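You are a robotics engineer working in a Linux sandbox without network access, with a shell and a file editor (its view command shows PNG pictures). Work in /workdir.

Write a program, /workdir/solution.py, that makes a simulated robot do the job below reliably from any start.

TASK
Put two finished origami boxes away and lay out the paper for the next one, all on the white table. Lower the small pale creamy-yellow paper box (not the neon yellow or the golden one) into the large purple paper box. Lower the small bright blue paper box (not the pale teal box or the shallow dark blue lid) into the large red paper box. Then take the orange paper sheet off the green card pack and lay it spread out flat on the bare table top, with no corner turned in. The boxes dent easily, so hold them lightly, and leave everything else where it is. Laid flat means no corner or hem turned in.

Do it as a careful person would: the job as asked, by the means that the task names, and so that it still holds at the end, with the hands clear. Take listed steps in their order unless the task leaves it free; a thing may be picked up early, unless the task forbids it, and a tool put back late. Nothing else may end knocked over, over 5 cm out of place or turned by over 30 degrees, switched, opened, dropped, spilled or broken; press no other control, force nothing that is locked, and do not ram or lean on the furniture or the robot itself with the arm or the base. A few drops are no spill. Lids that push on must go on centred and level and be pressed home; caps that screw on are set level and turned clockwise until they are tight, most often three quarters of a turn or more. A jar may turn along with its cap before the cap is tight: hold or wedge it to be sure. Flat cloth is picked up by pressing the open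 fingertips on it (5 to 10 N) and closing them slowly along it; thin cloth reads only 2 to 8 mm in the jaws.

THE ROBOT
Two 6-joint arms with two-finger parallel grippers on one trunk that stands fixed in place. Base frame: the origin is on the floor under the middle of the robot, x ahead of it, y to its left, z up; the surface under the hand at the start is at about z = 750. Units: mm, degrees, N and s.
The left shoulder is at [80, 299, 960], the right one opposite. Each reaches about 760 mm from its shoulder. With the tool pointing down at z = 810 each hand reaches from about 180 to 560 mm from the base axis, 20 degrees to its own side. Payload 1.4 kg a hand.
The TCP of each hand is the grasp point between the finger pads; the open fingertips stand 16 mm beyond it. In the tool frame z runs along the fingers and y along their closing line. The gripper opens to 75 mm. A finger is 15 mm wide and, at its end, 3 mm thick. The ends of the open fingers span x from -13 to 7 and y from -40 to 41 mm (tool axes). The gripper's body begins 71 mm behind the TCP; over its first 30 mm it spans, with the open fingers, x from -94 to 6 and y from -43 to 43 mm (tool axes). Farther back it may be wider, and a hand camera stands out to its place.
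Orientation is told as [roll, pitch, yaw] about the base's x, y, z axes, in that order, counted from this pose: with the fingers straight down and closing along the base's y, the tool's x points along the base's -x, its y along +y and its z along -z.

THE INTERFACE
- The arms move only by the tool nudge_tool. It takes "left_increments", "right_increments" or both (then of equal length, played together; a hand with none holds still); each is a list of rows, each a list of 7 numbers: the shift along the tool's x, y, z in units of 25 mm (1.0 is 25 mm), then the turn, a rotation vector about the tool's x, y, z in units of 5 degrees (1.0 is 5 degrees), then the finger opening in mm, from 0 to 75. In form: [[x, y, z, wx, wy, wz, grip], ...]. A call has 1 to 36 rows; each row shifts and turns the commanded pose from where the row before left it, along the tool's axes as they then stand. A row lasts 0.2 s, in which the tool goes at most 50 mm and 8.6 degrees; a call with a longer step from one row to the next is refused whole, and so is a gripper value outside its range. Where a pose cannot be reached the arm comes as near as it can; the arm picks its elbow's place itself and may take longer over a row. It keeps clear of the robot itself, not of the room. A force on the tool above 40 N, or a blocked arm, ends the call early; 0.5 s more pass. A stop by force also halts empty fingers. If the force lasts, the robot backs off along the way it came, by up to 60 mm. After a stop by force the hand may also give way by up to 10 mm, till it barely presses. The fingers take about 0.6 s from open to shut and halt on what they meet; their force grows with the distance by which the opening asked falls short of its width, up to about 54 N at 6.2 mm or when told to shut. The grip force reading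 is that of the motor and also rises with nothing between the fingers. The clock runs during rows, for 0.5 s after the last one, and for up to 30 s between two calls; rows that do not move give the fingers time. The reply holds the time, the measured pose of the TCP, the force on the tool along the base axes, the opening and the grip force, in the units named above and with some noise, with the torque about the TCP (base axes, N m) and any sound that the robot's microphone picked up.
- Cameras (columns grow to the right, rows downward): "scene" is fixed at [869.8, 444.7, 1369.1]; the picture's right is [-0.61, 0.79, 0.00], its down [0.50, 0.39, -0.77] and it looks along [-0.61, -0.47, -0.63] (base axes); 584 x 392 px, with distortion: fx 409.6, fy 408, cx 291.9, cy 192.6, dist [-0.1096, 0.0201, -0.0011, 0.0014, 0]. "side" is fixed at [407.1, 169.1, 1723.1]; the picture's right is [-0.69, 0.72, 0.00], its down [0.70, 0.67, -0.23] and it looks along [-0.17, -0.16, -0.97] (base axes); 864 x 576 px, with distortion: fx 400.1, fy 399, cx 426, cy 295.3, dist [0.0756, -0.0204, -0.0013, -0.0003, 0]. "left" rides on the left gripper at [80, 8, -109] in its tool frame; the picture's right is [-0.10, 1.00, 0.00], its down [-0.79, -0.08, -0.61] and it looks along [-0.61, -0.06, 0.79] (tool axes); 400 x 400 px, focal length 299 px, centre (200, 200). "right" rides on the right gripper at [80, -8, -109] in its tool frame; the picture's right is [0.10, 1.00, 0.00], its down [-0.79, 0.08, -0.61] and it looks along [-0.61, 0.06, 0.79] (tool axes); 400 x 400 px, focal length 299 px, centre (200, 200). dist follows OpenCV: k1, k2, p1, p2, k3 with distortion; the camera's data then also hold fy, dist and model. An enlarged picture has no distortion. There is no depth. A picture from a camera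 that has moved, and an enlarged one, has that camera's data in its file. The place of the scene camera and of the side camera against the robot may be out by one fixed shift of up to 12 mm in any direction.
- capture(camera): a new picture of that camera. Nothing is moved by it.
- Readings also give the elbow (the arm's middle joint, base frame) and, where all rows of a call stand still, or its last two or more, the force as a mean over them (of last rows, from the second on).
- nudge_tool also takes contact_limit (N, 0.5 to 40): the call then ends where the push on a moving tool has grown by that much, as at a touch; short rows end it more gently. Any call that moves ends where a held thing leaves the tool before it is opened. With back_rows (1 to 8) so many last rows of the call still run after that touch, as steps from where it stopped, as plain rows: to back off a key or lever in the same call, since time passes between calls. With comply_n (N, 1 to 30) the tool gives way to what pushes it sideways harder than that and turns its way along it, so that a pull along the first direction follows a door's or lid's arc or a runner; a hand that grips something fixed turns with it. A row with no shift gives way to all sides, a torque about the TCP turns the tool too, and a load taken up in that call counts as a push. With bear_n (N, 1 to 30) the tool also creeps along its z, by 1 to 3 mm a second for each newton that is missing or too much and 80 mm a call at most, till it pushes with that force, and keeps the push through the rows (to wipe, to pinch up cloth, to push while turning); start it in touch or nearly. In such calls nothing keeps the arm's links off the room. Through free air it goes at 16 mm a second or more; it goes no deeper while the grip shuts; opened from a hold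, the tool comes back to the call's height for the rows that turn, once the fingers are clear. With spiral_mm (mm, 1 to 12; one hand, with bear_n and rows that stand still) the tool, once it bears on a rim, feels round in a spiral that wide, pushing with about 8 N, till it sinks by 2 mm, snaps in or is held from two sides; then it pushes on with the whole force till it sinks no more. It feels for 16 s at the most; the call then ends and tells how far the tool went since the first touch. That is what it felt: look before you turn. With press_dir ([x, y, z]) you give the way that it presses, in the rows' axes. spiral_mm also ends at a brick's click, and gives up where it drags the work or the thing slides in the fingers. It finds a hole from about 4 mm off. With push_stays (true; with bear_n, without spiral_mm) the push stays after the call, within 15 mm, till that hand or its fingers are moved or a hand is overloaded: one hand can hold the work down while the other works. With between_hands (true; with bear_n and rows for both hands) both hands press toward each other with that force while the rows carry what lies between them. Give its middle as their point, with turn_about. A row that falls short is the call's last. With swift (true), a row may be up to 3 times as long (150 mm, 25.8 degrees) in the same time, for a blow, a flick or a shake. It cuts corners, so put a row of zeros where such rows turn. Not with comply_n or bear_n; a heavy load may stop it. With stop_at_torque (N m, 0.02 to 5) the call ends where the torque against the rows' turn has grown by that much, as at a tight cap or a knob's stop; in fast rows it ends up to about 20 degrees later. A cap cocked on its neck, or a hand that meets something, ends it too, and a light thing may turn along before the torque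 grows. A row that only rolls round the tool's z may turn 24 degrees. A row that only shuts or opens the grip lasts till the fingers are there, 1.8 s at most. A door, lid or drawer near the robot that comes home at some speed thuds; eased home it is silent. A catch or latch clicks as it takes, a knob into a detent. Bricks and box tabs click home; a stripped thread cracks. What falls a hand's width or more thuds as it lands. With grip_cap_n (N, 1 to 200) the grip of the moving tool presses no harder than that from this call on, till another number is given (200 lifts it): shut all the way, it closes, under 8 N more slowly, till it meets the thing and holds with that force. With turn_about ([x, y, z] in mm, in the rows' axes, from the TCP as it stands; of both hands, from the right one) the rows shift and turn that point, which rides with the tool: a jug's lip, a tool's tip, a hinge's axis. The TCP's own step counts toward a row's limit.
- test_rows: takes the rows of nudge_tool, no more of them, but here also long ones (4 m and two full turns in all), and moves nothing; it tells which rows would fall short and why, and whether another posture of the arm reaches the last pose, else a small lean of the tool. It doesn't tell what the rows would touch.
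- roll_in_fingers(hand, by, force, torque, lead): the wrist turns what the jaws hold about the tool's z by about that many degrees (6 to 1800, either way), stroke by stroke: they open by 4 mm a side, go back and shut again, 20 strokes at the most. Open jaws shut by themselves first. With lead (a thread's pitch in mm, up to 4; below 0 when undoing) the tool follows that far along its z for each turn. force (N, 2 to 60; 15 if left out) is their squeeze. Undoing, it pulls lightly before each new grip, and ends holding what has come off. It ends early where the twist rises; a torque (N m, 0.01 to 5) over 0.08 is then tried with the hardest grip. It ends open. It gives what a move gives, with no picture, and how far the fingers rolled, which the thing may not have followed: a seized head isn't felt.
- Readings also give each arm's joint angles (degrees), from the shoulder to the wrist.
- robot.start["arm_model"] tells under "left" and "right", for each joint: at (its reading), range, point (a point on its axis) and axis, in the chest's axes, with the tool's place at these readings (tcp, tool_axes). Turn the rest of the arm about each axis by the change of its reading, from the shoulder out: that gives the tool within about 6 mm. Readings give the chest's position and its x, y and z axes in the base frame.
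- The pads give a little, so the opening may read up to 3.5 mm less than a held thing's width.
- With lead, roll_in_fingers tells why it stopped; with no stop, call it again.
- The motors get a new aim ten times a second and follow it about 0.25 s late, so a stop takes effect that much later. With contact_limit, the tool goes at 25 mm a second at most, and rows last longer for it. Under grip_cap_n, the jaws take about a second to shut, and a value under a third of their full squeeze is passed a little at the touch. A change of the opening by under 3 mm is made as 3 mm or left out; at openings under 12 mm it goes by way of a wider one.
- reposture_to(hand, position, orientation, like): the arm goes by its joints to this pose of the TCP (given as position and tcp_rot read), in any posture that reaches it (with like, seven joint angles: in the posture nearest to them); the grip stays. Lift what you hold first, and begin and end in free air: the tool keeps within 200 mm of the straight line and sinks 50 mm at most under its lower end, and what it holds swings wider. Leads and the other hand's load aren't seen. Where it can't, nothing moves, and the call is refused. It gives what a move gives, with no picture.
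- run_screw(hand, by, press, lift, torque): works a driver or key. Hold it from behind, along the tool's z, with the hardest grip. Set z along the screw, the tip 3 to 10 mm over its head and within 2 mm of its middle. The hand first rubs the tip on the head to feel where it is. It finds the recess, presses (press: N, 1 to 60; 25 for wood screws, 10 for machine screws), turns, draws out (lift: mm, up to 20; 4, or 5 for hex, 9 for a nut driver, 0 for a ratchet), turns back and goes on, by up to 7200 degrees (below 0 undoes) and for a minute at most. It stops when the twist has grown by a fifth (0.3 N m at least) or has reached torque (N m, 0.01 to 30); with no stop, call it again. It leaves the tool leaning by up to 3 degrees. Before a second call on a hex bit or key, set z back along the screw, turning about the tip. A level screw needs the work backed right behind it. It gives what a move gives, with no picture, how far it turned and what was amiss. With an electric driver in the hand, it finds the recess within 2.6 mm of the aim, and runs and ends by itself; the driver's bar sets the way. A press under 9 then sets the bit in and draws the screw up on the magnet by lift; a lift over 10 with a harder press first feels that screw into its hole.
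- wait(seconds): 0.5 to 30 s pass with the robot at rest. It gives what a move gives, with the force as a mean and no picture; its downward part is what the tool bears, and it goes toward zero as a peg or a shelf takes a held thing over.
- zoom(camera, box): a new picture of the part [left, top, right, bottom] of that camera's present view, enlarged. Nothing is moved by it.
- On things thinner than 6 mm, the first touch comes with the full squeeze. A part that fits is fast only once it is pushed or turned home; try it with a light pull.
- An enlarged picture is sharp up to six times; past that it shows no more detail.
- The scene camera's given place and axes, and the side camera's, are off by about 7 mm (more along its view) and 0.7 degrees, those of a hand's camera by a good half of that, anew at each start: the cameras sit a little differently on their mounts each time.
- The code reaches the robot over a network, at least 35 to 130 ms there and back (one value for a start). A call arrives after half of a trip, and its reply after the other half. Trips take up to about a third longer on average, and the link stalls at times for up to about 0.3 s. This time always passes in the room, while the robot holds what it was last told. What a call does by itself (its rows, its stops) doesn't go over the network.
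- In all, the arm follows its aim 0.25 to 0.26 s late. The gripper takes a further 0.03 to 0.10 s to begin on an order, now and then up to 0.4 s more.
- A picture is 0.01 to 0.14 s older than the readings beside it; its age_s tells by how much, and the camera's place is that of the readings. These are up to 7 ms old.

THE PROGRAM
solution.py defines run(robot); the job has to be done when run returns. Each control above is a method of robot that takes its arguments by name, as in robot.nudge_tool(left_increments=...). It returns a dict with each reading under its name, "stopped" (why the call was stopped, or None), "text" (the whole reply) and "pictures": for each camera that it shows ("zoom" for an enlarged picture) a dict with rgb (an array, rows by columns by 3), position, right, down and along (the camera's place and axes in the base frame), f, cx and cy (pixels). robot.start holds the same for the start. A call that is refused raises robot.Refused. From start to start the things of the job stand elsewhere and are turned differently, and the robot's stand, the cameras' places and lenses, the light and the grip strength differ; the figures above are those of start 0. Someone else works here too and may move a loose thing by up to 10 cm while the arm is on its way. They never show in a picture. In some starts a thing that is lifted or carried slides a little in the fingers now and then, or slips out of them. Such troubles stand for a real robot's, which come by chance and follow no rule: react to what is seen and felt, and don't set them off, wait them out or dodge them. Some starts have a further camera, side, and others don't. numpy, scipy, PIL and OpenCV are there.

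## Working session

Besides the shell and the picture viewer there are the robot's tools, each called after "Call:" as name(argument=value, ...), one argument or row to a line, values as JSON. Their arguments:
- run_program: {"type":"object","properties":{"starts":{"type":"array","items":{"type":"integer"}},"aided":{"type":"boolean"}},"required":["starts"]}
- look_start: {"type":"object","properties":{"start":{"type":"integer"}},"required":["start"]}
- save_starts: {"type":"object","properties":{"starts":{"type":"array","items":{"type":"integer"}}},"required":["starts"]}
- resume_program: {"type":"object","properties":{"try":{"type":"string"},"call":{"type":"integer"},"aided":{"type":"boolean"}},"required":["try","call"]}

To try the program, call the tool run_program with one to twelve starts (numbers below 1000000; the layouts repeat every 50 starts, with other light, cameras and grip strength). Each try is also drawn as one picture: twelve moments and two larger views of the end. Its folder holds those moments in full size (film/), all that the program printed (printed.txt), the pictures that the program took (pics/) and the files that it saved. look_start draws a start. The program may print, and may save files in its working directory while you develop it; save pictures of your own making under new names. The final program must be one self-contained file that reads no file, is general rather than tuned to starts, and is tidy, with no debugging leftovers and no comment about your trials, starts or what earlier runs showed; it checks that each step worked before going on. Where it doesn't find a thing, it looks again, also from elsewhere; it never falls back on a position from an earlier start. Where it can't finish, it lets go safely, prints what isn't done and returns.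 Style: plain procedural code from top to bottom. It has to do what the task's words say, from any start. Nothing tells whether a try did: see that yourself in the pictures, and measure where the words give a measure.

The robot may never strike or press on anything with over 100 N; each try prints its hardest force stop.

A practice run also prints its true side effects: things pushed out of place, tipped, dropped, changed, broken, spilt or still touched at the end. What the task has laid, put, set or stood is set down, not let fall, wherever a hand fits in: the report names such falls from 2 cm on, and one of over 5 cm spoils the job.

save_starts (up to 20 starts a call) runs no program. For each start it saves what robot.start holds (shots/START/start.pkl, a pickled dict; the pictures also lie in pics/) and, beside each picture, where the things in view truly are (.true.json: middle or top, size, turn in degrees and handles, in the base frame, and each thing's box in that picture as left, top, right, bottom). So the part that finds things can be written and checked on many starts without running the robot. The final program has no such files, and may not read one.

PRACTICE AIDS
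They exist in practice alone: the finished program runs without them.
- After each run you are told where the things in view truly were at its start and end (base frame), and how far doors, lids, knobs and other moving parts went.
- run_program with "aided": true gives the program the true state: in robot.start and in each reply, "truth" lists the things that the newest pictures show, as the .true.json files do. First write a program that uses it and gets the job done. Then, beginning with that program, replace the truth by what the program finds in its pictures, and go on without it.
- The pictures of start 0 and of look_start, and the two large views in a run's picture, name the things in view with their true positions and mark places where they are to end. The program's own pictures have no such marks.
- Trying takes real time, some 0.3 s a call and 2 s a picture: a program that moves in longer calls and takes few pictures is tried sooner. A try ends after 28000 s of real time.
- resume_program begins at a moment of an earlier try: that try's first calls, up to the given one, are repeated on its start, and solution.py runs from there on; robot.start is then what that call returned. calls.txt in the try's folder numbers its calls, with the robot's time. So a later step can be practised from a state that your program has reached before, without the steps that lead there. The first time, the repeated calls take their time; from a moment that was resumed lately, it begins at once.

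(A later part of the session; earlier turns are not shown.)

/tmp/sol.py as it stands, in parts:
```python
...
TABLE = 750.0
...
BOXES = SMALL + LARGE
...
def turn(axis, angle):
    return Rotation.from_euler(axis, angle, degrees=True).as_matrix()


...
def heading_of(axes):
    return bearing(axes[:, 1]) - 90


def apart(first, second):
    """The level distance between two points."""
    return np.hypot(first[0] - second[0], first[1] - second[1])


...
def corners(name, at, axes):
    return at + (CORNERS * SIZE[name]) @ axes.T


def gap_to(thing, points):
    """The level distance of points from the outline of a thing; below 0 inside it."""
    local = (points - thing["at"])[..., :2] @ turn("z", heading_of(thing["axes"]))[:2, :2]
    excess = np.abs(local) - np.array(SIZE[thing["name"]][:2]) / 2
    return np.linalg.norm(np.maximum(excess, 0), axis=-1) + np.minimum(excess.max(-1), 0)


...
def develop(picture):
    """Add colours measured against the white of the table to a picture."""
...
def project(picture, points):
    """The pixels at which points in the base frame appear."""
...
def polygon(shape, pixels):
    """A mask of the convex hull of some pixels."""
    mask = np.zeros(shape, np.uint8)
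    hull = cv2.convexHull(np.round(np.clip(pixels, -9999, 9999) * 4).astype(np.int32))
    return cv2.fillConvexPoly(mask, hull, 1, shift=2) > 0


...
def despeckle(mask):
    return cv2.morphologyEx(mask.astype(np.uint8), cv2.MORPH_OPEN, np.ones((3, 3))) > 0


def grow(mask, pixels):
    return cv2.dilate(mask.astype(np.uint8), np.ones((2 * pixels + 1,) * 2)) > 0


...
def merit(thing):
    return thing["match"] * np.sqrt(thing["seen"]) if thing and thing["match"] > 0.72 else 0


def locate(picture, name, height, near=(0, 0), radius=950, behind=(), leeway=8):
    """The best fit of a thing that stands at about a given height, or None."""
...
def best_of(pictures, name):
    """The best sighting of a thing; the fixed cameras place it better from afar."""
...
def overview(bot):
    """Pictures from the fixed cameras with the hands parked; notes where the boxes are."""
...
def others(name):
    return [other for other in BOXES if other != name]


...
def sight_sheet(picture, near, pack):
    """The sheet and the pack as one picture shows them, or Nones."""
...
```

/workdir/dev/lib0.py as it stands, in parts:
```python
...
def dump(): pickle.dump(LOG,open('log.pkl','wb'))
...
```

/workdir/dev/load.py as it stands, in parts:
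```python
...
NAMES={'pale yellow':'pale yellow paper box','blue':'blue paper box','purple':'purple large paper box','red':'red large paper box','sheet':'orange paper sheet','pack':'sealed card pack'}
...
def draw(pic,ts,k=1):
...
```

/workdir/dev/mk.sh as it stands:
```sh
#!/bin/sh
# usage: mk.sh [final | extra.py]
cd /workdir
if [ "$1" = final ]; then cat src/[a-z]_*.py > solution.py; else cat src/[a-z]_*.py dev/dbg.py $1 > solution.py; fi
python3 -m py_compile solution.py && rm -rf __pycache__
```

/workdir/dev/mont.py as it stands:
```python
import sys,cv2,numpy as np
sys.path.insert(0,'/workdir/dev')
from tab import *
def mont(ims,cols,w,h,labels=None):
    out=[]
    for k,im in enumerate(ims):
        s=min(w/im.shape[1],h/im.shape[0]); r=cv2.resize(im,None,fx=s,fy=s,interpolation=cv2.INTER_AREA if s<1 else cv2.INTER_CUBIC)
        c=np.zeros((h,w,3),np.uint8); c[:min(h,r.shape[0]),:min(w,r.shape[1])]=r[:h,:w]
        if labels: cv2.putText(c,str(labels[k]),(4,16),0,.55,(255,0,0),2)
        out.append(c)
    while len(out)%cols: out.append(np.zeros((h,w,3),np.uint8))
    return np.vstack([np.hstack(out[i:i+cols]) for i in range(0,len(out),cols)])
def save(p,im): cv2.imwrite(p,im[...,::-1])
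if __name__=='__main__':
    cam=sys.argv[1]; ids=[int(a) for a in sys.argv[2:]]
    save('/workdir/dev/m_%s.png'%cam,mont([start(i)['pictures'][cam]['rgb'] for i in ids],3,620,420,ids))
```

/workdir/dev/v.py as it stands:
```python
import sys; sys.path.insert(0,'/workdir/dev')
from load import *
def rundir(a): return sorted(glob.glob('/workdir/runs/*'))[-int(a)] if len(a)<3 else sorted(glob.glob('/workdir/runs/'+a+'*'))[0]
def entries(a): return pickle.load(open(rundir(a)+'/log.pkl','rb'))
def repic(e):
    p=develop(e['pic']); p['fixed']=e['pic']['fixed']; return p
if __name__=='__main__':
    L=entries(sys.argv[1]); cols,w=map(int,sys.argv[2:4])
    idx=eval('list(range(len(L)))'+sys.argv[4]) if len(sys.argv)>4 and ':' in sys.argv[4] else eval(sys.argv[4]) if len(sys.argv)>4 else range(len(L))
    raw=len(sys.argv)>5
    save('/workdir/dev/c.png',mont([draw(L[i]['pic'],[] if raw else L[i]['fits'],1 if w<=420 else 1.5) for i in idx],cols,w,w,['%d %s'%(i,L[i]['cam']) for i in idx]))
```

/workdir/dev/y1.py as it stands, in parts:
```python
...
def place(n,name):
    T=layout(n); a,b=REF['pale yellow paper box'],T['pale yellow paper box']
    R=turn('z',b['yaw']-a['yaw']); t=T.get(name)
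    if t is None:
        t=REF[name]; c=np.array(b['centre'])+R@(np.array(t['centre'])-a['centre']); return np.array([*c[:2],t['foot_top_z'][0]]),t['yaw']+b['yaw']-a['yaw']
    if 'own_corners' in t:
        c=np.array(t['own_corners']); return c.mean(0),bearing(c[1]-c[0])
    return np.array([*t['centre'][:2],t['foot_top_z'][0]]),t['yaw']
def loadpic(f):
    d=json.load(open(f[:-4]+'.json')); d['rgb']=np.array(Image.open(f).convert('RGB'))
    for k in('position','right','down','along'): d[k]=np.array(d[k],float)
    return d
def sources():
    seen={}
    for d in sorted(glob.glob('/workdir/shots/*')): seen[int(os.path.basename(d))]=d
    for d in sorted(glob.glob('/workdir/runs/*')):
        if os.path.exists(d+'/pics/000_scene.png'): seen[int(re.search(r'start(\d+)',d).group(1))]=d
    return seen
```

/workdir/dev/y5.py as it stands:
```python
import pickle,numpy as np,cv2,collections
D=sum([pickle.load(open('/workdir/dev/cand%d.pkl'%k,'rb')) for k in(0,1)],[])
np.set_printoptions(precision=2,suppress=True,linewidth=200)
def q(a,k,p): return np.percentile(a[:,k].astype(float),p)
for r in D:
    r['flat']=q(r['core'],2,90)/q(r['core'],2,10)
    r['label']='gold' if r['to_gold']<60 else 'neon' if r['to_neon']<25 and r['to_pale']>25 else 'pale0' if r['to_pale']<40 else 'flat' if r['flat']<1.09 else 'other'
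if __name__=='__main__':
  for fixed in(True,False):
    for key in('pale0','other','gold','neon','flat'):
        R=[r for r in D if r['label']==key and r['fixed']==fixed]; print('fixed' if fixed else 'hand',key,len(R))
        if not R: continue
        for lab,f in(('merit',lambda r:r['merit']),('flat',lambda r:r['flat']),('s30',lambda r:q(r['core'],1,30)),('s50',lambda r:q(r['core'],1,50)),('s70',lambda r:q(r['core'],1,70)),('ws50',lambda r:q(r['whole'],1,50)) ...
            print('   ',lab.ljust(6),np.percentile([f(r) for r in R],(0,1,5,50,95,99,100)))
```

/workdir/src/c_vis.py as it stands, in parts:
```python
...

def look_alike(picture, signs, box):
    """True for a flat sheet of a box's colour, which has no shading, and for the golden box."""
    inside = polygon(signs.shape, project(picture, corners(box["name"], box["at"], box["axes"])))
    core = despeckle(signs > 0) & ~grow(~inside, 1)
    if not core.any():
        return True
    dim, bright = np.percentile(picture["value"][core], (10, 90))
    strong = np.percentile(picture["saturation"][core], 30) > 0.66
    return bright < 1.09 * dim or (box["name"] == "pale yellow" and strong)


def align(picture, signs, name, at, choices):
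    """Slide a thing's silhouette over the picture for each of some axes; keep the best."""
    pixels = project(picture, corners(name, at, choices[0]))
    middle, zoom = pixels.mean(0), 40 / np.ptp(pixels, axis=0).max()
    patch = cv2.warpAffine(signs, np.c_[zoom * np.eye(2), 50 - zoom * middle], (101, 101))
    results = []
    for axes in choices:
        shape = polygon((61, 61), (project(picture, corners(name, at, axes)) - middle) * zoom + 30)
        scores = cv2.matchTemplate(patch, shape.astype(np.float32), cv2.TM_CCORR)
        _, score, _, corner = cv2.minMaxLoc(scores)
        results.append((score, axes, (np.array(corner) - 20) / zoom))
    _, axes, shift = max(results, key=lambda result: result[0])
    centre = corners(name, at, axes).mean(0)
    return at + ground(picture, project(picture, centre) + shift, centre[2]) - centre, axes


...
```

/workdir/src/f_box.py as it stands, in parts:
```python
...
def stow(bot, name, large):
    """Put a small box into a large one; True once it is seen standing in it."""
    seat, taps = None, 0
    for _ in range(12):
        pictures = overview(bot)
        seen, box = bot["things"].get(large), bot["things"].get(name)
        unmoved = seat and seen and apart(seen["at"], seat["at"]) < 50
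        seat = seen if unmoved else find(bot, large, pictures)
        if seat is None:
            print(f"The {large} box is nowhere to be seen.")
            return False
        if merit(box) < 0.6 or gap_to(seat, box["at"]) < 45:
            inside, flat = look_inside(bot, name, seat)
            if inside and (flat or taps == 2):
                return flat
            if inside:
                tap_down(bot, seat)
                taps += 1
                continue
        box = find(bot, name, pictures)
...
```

View /workdir/dev/c.png

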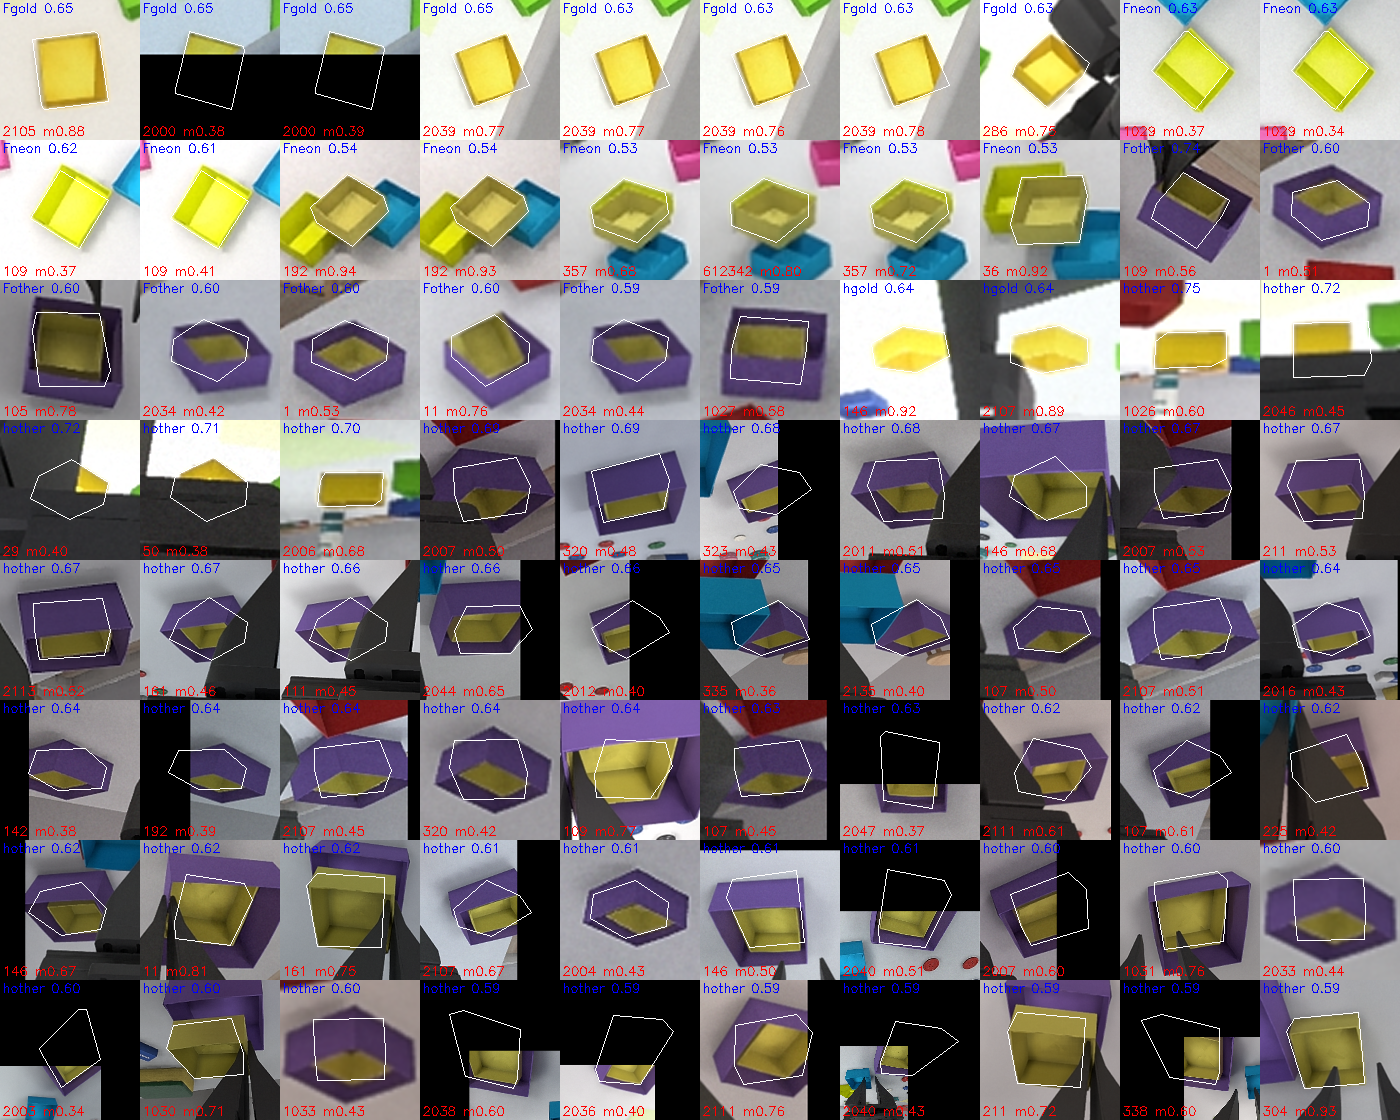

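```bash
cd /workdir && cat > dev/y7.py <<'E'
import sys; sys.path.insert(0,'/workdir/dev')
from y5 import *
def feats(r):
    a=r['core'].astype(float); h,s,v,top=a.T
    dark=v<=np.percentile(v,35); bright=v>=np.percentile(v,60)
    return dict(s10=np.percentile(s,10),s30=np.percentile(s,30),s50=np.median(s),s70=np.percentile(s,70),s90=np.percentile(s,90),sdark=np.median(s[dark]),sbright=np.median(s[bright]),chroma=np.median(s*v),cb=np.median((s*v)[bright]),h10=-np.percentile(h,10),h30=-np.percentile(h,30),hdark=-np.median(h[dark]),
      mix=np.percentile(s,30)-0.015*(np.percentile(h,10)-53), pix=np.median(s+0.015*np.abs(h-54)), pix3=np.percentile(s+0.015*np.abs(h-54),30), sv=np.percentile(s+0.15*(v-1),30), sb=np.median((s+.01*np.abs(h-54))[bright]))
for fixed in(True,False):
    P=[feats(r) for r in D if r['fixed']==fixed and (r['label']=='pale0' or r['label']=='other' and r['merit']>.86) and r['merit']>.6]
    G=[feats(r) for r in D if r['fixed']==fixed and r['label']=='gold' and r['merit']>.45]
    print('fixed' if fixed else 'hand',len(P),len(G))
    for k in P[0]:
        p,g=np.sort([x[k] for x in P]),np.sort([x[k] for x in G])
        print(' ',k.ljust(8),'pale med %.3f sd %.3f top'%(np.median(p),p.std()),np.round(p[-3:],3).tolist(),'| gold low',np.round(g[:3],3).tolist(),'med %.3f'%np.median(g),'gap/spread %.2f'%((g[0]-p[-1])/(np.median(g)-np.median(p))))
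E
python3 dev/y7.py
```

```text
fixed 701 226
  s10      pale med 0.519 sd 0.019 top [0.561, 0.565, 0.565] | gold low [0.534, 0.549, 0.554] med 0.673 gap/spread -0.20
  s30      pale med 0.549 sd 0.014 top [0.58, 0.58, 0.583] | gold low [0.629, 0.63, 0.633] med 0.744 gap/spread 0.24
  s50      pale med 0.560 sd 0.012 top [0.591, 0.592, 0.593] | gold low [0.661, 0.664, 0.666] med 0.771 gap/spread 0.32
  s70      pale med 0.578 sd 0.016 top [0.632, 0.635, 0.636] | gold low [0.69, 0.692, 0.692] med 0.797 gap/spread 0.25
  s90      pale med 0.637 sd 0.024 top [0.686, 0.69, 0.691] | gold low [0.726, 0.727, 0.727] med 0.831 gap/spread 0.18
  sdark    pale med 0.607 sd 0.025 top [0.661, 0.662, 0.675] | gold low [0.703, 0.703, 0.705] med 0.775 gap/spread 0.17
  sbright  pale med 0.552 sd 0.016 top [0.584, 0.584, 0.586] | gold low [0.626, 0.634, 0.64] med 0.757 gap/spread 0.19
  chroma   pale med 0.528 sd 0.060 top [0.629, 0.632, 0.651] | gold low [0.695, 0.709, 0.711] med 0.881 gap/spread 0.12
  cb       pale med 0.579 sd 0.054 top [0.664, 0.679, 0.697] | gold low [0.756, 0.764, 0.766] med 0.909 gap/spread 0.18
  h10      pale med -53.369 sd 0.859 top [-50.684, -50.634, -50.562] | gold low [-50.634, -49.531, -49.281] med -47.945 gap/spread -0.01
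  h30      pale med -53.844 sd 0.778 top [-51.812, -51.781, -51.688] | gold low [-53.775, -53.719, -51.656] med -49.731 gap/spread -0.51
  hdark    pale med -53.875 sd 0.865 top [-51.406, -51.375, -51.281] | gold low [-53.5, -51.875, -50.438] med -49.219 gap/spread -0.48
  mix      pale med 0.545 sd 0.024 top [0.608, 0.608, 0.61] | gold low [0.688, 0.69, 0.69] med 0.821 gap/spread 0.28
  pix      pale med 0.571 sd 0.014 top [0.633, 0.642, 0.651] | gold low [0.676, 0.678, 0.679] med 0.822 gap/spread 0.10
  pix3     pale med 0.560 sd 0.010 top [0.603, 0.624, 0.635] | gold low [0.656, 0.659, 0.66] med 0.783 gap/spread 0.10
  sv       pale med 0.548 sd 0.016 top [0.58, 0.58, 0.595] | gold low [0.662, 0.674, 0.674] med 0.770 gap/spread 0.30
  sb       pale med 0.559 sd 0.012 top [0.599, 0.627, 0.637] | gold low [0.649, 0.653, 0.654] med 0.781 gap/spread 0.06
hand 709 24
  s10      pale med 0.502 sd 0.016 top [0.573, 0.573, 0.574] | gold low [0.515, 0.541, 0.547] med 0.615 gap/spread -0.52
  s30      pale med 0.522 sd 0.018 top [0.59, 0.59, 0.59] | gold low [0.642, 0.642, 0.682] med 0.711 gap/spread 0.27
  s50      pale med 0.551 sd 0.026 top [0.624, 0.625, 0.629] | gold low [0.67, 0.68, 0.761] med 0.789 gap/spread 0.17
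  s70      pale med 0.643 sd 0.031 top [0.698, 0.7, 0.722] | gold low [0.701, 0.703, 0.819] med 0.831 gap/spread -0.11
  s90      pale med 0.683 sd 0.032 top [0.788, 0.79, 0.791] | gold low [0.735, 0.741, 0.842] med 0.853 gap/spread -0.33
  sdark    pale med 0.540 sd 0.078 top [0.739, 0.741, 0.752] | gold low [0.62, 0.64, 0.696] med 0.744 gap/spread -0.65
  sbright  pale med 0.553 sd 0.026 top [0.649, 0.649, 0.653] | gold low [0.668, 0.685, 0.692] med 0.788 gap/spread 0.06
  chroma   pale med 0.396 sd 0.064 top [0.533, 0.55, 0.555] | gold low [0.692, 0.707, 0.711] med 0.764 gap/spread 0.37
  cb       pale med 0.463 sd 0.079 top [0.591, 0.592, 0.593] | gold low [0.772, 0.779, 0.79] med 0.832 gap/spread 0.48
  h10      pale med -52.844 sd 0.597 top [-50.078, -50.031, -49.834] | gold low [-48.938, -48.906, -48.875] med -48.209 gap/spread 0.19
  h30      pale med -53.656 sd 0.851 top [-51.881, -51.875, -50.844] | gold low [-51.094, -50.812, -49.938] med -49.133 gap/spread -0.06
  hdark    pale med -57.969 sd 3.625 top [-52.094, -51.969, -51.875] | gold low [-50.75, -50.219, -49.953] med -49.086 gap/spread 0.13
  mix      pale med 0.524 sd 0.023 top [0.609, 0.622, 0.627] | gold low [0.708, 0.721, 0.757] med 0.775 gap/spread 0.32
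  pix      pale med 0.617 sd 0.016 top [0.654, 0.659, 0.659] | gold low [0.687, 0.707, 0.82] med 0.851 gap/spread 0.12
  pix3     pale med 0.590 sd 0.015 top [0.624, 0.629, 0.635] | gold low [0.658, 0.676, 0.729] med 0.766 gap/spread 0.13
  sv       pale med 0.478 sd 0.026 top [0.564, 0.568, 0.57] | gold low [0.681, 0.687, 0.688] med 0.708 gap/spread 0.48
  sb       pale med 0.572 sd 0.019 top [0.653, 0.653, 0.664] | gold low [0.675, 0.695, 0.708] med 0.820 gap/spread 0.04
```

```bash
cd /workdir && cat > dev/y8.py <<'E'
import sys; sys.path.insert(0,'/workdir/dev')
from y5 import *
for c in(0.1,0.15,0.2,0.25,0.3,0.4):
  for pc in(30,50):
    f=lambda r:np.percentile(r['core'][:,1].astype(float)+c*(r['core'][:,2].astype(float)-1),pc)
    o=[]
    for fixed in(True,False):
        p=np.sort([f(r) for r in D if r['fixed']==fixed and (r['label']=='pale0' or r['label']=='other' and r['merit']>.86) and r['merit']>.6])
        g=np.sort([f(r) for r in D if r['fixed']==fixed and r['label']=='gold' and r['merit']>.45])
        o.append('pale %.3f %s gold %s'%(np.median(p),np.round(p[-3:],3).tolist(),np.round(g[:3],3).tolist()))
    print(c,pc,' | '.join(o))
E
python3 dev/y8.py; cat > dev/y9.py <<'E'
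import sys; sys.path.insert(0,'/workdir/dev')
from y1 import *
import load
cv2.setNumThreads(1)
part=int(sys.argv[1]); found=[]
real=load.look_alike
def spy(picture,signs,box):
    if merit(box)>0.25:
        inside=polygon(signs.shape,project(picture,corners(box['name'],box['at'],box['axes'])))
        core=despeckle(signs>0)&~grow(~inside,1)
        if core.any():
            dim,bright=np.percentile(picture['value'][core],(10,90))
            found.append(dict(at=box['at'],merit=merit(box),flat=bright/dim,px=project(picture,corners(box['name'],box['at'],box['axes'])),hsv=[np.median(picture[k][core]) for k in('hue','saturation','value')]))
    return True
load.look_alike=spy
out=[]
for i,(n,d) in enumerate(sources().items()):
    if i%2!=part: continue
    files=sorted(f for f in glob.glob(d+'/pics/*.png') if re.search(r'/\d+_(scene|side)\.png$',f))
    for cam in('scene','side'):
        for f in [f for f in files if f.endswith(cam+'.png')][:3][-2:]:
            pic=develop(loadpic(f))
            for name in('blue','purple','red'):
                del found[:]; locate(pic,name,TABLE,behind=others(name))
                true=[place(n,NAMES[name])[0]]+([place(n,NAMES['red'])[0]] if name=='blue' else [])
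                for c in found: out.append(dict(c,n=n,f=f,name=name,off=min(apart(c['at'],t) for t in true)))
pickle.dump(out,open('/workdir/dev/candb%d.pkl'%part,'wb')); print(len(out))
E
export OMP_NUM_THREADS=1 OPENBLAS_NUM_THREADS=1; (python3 dev/y9.py 0 & sleep 3; python3 dev/y9.py 1; wait); python3 - <<'E'
import pickle,numpy as np
np.set_printoptions(precision=2,suppress=True,linewidth=200)
D=sum([pickle.load(open('/workdir/dev/candb%d.pkl'%k,'rb')) for k in(0,1)],[])
for name in('blue','purple','red'):
    T=[r for r in D if r['name']==name and r['off']<60]; F=[r for r in D if r['name']==name and r['off']>=60]
    print(name,'true',len(T),'merit',np.percentile([r['merit'] for r in T],(0,1,5,50)),'flat',np.percentile([r['flat'] for r in T],(0,1,5,50)),'false',len(F))
    if F: print('   false flat',np.percentile([r['flat'] for r in F],(0,50,95,100)),'merit',np.percentile([r['merit'] for r in F],(0,50,95,100)))
    for r in sorted([r for r in F if r['flat']>1.06],key=lambda r:-r['merit'])[:14]: print('    ',r['f'][9:],r['at'].round(),'m %.2f flat %.2f'%(r['merit'],r['flat']),np.array(r['hsv']))
E
```

```text
0.1 30 pale 0.549 [0.575, 0.58, 0.592] gold [0.65, 0.659, 0.661] | pale 0.493 [0.575, 0.579, 0.579] gold [0.685, 0.687, 0.687]
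0.1 50 pale 0.560 [0.589, 0.59, 0.598] gold [0.688, 0.689, 0.691] | pale 0.545 [0.588, 0.589, 0.593] gold [0.748, 0.758, 0.758]
0.15 30 pale 0.548 [0.58, 0.58, 0.595] gold [0.662, 0.674, 0.674] | pale 0.478 [0.564, 0.568, 0.57] gold [0.681, 0.687, 0.688]
0.15 50 pale 0.560 [0.591, 0.593, 0.605] gold [0.699, 0.702, 0.705] | pale 0.540 [0.582, 0.582, 0.584] gold [0.743, 0.751, 0.756]
0.2 30 pale 0.547 [0.583, 0.586, 0.597] gold [0.673, 0.682, 0.686] | pale 0.463 [0.556, 0.556, 0.559] gold [0.678, 0.687, 0.688]
0.2 50 pale 0.561 [0.596, 0.596, 0.611] gold [0.71, 0.711, 0.715] | pale 0.532 [0.575, 0.576, 0.576] gold [0.736, 0.748, 0.754]
0.25 30 pale 0.544 [0.586, 0.59, 0.599] gold [0.682, 0.69, 0.693] | pale 0.448 [0.551, 0.551, 0.555] gold [0.675, 0.686, 0.689]
0.25 50 pale 0.560 [0.598, 0.6, 0.616] gold [0.715, 0.719, 0.719] | pale 0.519 [0.574, 0.576, 0.577] gold [0.736, 0.745, 0.751]
0.3 30 pale 0.539 [0.589, 0.592, 0.6] gold [0.693, 0.696, 0.697] | pale 0.433 [0.546, 0.55, 0.554] gold [0.67, 0.684, 0.684]
0.3 50 pale 0.558 [0.603, 0.604, 0.622] gold [0.719, 0.723, 0.726] | pale 0.506 [0.57, 0.572, 0.572] gold [0.736, 0.746, 0.749]
0.4 30 pale 0.527 [0.593, 0.596, 0.6] gold [0.688, 0.689, 0.689] | pale 0.402 [0.535, 0.548, 0.551] gold [0.668, 0.669, 0.675]
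0.4 50 pale 0.551 [0.611, 0.613, 0.632] gold [0.729, 0.732, 0.745] | pale 0.473 [0.567, 0.567, 0.567] gold [0.739, 0.748, 0.751]
876
877
blue true 574 merit [0.42 0.52 0.58 0.75] flat [1.24 1.26 1.3  1.45] false 0
purple true 543 merit [0.32 0.39 0.45 0.91] flat [1.19 1.27 1.35 1.56] false 61
   false flat [1.02 1.04 1.07 1.58] merit [0.32 0.71 0.78 0.8 ]
     runs/038_start2007/pics/004_scene.png [  -5. -834.  759.] m 0.78 flat 1.08 [263.05   0.44   0.73]
     runs/038_start2007/pics/063_scene.png [  -6. -835.  758.] m 0.78 flat 1.07 [263.17   0.43   0.73]
     runs/040_start2036/pics/004_scene.png [  59. -801.  757.] m 0.77 flat 1.07 [262.77   0.44   0.77]
     runs/040_start2036/pics/047_scene.png [  59. -801.  757.] m 0.76 flat 1.07 [262.69   0.43   0.77]
     runs/023_start142/pics/005_side.png [  14. -844.  750.] m 0.64 flat 1.06 [262.64   0.45   0.7 ]
     shots/10/pics/000_side.png [ 577. -602.  750.] m 0.41 flat 1.58 [263.72   0.42   0.81]
red true 575 merit [0.36 0.71 0.85 0.91] flat [1.19 1.33 1.35 1.47] false 0
```

```bash
cd /workdir && python3 - <<'E'
p='/workdir/src/c_vis.py'; s=open(p).read()
old=s[s.index('def look_alike('):s.index('def align(')]
new='''def look_alike(picture, signs, box):
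    """True for a flat sheet of a box's colour, and for the golden or neon yellow box.

    A sheet has no shading. The other yellows are stronger, though glare washes them out.
    """
    inside = polygon(signs.shape, project(picture, corners(box["name"], box["at"], box["axes"])))
    core = despeckle(signs > 0) & ~grow(~inside, 1)
    if not core.any():
        return True
    value = picture["value"][core]
    dim, bright = np.percentile(value, (10, 90))
    strength = np.median(picture["saturation"][core] + (value - 1) / 4)
    return bright < 1.13 * dim or (box["name"] == "pale yellow" and strength > 0.66)


'''
open(p,'w').write(s.replace(old,new))
p='/workdir/src/f_box.py'; s=open(p).read()
s=s.replace('''    for _ in range(12):
        pictures = overview(bot)''','''    for attempt in range(12):
        pictures = overview(bot)''').replace('''        if merit(box) < 0.6 or gap_to(seat''','''        if attempt or merit(box) < 0.6 or gap_to(seat''')
open(p,'w').write(s)
E
cat > dev/y10.py <<'E'
import sys; sys.path.insert(0,'/workdir/dev')
from y1 import *
cv2.setNumThreads(1)
part=int(sys.argv[1]); out=[]
for i,(n,d) in enumerate(sources().items()):
    if i%2!=part: continue
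    files=sorted(f for f in glob.glob(d+'/pics/*.png') if re.search(r'/\d+_(scene|side)\.png$',f))
    for cam in('scene','side'):
        fs=[f for f in files if f.endswith(cam+'.png')]
        if not fs: continue
        parked=len(fs)>1 and int(os.path.basename(fs[1])[:3])<16
        f=fs[1] if parked else fs[0]
        pic=develop(loadpic(f))
        for name in BOXES+('sheet',):
            t=best_of([pic],name); at,yaw=place(n,NAMES[name])
            out.append(dict(n=n,f=f,cam=cam,parked=parked,name=name,merit=merit(t),off=t and apart(t['at'],at),turn=t and abs((heading_of(t['axes'])-yaw+45)%90-45),at=t and t['at']))
        if parked:
            sheet,pack=sight_sheet(pic,place(n,NAMES['sheet'])[0],None); at,yaw=place(n,NAMES['pack'])
            out.append(dict(n=n,f=f,cam=cam,parked=parked,name='pack',merit=pack and pack['match'] or 0,off=pack and apart(pack['at'],at),turn=pack and abs((heading_of(pack['axes'])-yaw+45)%90-45),at=pack and pack['at']))
pickle.dump(out,open('/workdir/dev/ov%d.pkl'%part,'wb'))
E
export OMP_NUM_THREADS=1 OPENBLAS_NUM_THREADS=1; (python3 dev/y10.py 0 & sleep 3; python3 dev/y10.py 1; wait); python3 - <<'E'
import pickle,numpy as np
np.set_printoptions(precision=2,suppress=True,linewidth=200)
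D=sum([pickle.load(open('/workdir/dev/ov%d.pkl'%k,'rb')) for k in(0,1)],[])
for name in('pale yellow','blue','purple','red','sheet','pack'):
  for cam in('scene','side'):
    R=[r for r in D if r['name']==name and r['cam']==cam and r['parked']]; G=[r for r in R if r['merit']]
    print(name,cam,len(R),'found',len(G),'merit',np.percentile([r['merit'] for r in G],(0,5,50)),'off',np.percentile([r['off'] for r in G],(50,95,100)),'turn',np.percentile([r['turn'] for r in G],(50,95,100)))
for r in D:
    if r['merit'] and (r['off']>45 or r['turn']>20): print(r['name'],r['f'][9:],r['parked'],'m %.2f off %.0f turn %.0f'%(r['merit'],r['off'],r['turn']))
E
```

```text
pale yellow scene 114 found 113 merit [0.68 0.88 0.92] off [15.88 35.66 50.3 ] turn [0.6  2.19 3.1 ]
pale yellow side 100 found 100 merit [0.79 0.89 0.93] off [ 8.48 17.05 21.9 ] turn [0.54 1.63 2.9 ]
blue scene 114 found 113 merit [0.42 0.57 0.64] off [10.32 27.1  39.5 ] turn [0.92 2.1  2.38]
blue side 100 found 100 merit [0.63 0.7  0.74] off [ 7.3  13.57 20.21] turn [0.67 1.34 1.76]
purple scene 114 found 112 merit [0.81 0.86 0.91] off [ 8.72 22.56 37.52] turn [0.44 1.13 1.86]
purple side 100 found 98 merit [0.58 0.9  0.94] off [ 6.34 12.26 19.86] turn [0.31 0.9  1.24]
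red scene 114 found 113 merit [0.39 0.85 0.9 ] off [ 9.34 24.09 30.91] turn [0.43 1.13 1.59]
red side 100 found 99 merit [0.76 0.9  0.93] off [ 6.71 13.5  19.6 ] turn [0.32 0.84 1.12]
sheet scene 114 found 114 merit [0.6 0.8 0.9] off [ 9.26 22.02 35.09] turn [0.36 0.95 1.31]
sheet side 100 found 97 merit [0.51 0.63 0.92] off [ 6.77 14.19 20.46] turn [0.3  0.73 0.98]
pack scene 114 found 112 merit [0.49 0.56 0.64] off [ 9.97 26.52 35.92] turn [0.43 1.07 1.57]
pack side 100 found 83 merit [0.43 0.6  0.66] off [ 6.91 15.63 21.67] turn [0.32 1.05 1.74]
pale yellow runs/031_start1029/pics/003_scene.png True m 0.95 off 50 turn 1
```

```bash
cd /workdir && python3 - <<'E'
import sys; sys.path.insert(0,'/workdir/dev')
from y1 import *
D=sum([pickle.load(open('/workdir/dev/ov%d.pkl'%k,'rb')) for k in(0,1)],[])
ims=[];labs=[]
for r in D:
    if r['parked'] and not r['merit'] and r['name'] in BOXES:
        pic=develop(loadpic(r['f'])); at,yaw=place(r['n'],NAMES[r['name']])
        ims.append(draw(pic,[dict(name=r['name'],at=at,axes=turn('z',yaw))])); labs.append('%d %s'%(r['n'],r['name']))
print(labs); save('/workdir/dev/c.png',mont(ims,3,470,315,labs))
for run,k in(('043_start2105','053_side'),('043_start2039','047_side'),('043_start2105','052_scene')):
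    f=sorted(glob.glob('/workdir/runs/%s/pics/0[45]*%s.png'%(run,k[3:])))[0]
    t=best_of([develop(loadpic(f))],'pale yellow'); print(f,t and (t['at'],merit(t)))
E
```

```text
['2040 pale yellow', '2040 blue', '2040 purple', '1030 purple', '1030 red', '357 purple', '357 red', '2030 purple']Traceback (most recent call last):
  File "<stdin>", line 11, in <module>
IndexError: list index out of range
```

View /workdir/dev/c.png

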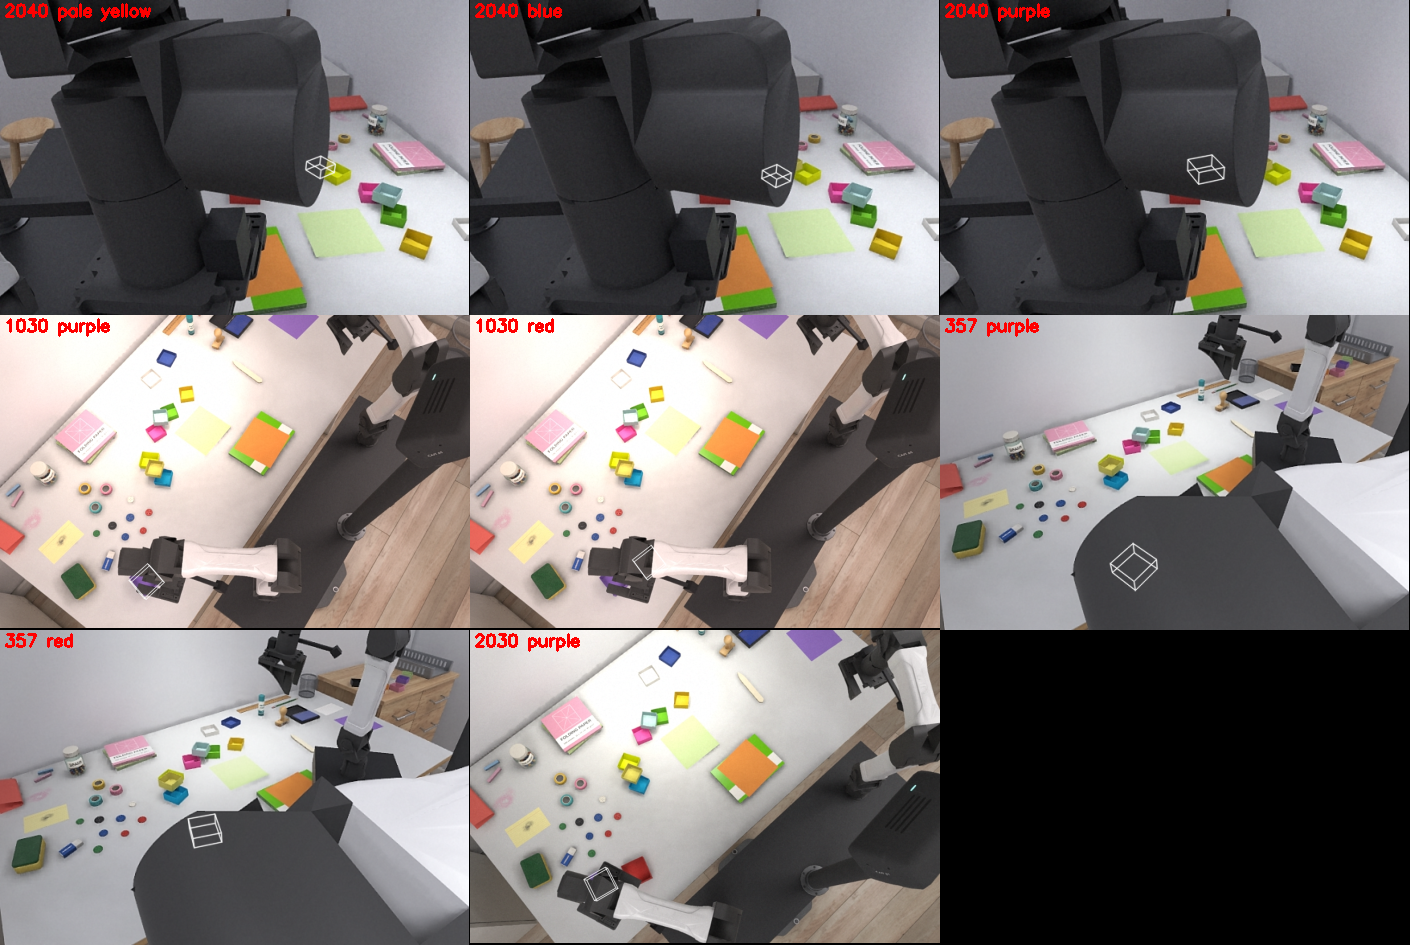

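```bash
cd /workdir && python3 - <<'E'
import sys; sys.path.insert(0,'/workdir/dev')
from v import *
for run,ks in(('043_start2105',(11,12)),('043_start2039',(11,12))):
    L=entries(run)
    for k in ks:
        t=best_of([repic(L[k])],'pale yellow'); print(run,L[k]['cam'],t and (t['at'],round(merit(t),2)))
E
sh dev/mk.sh
```

```text
043_start2105 scene (array([ 441.06, -183.63,  754.53]), np.float64(0.79))
043_start2105 side (array([ 414.88, -176.54,  751.59]), np.float64(0.84))
043_start2039 scene (array([422.1 , 285.88, 763.05]), np.float64(0.72))
043_start2039 side (array([431.78, 303.37, 763.13]), np.float64(0.67))
```

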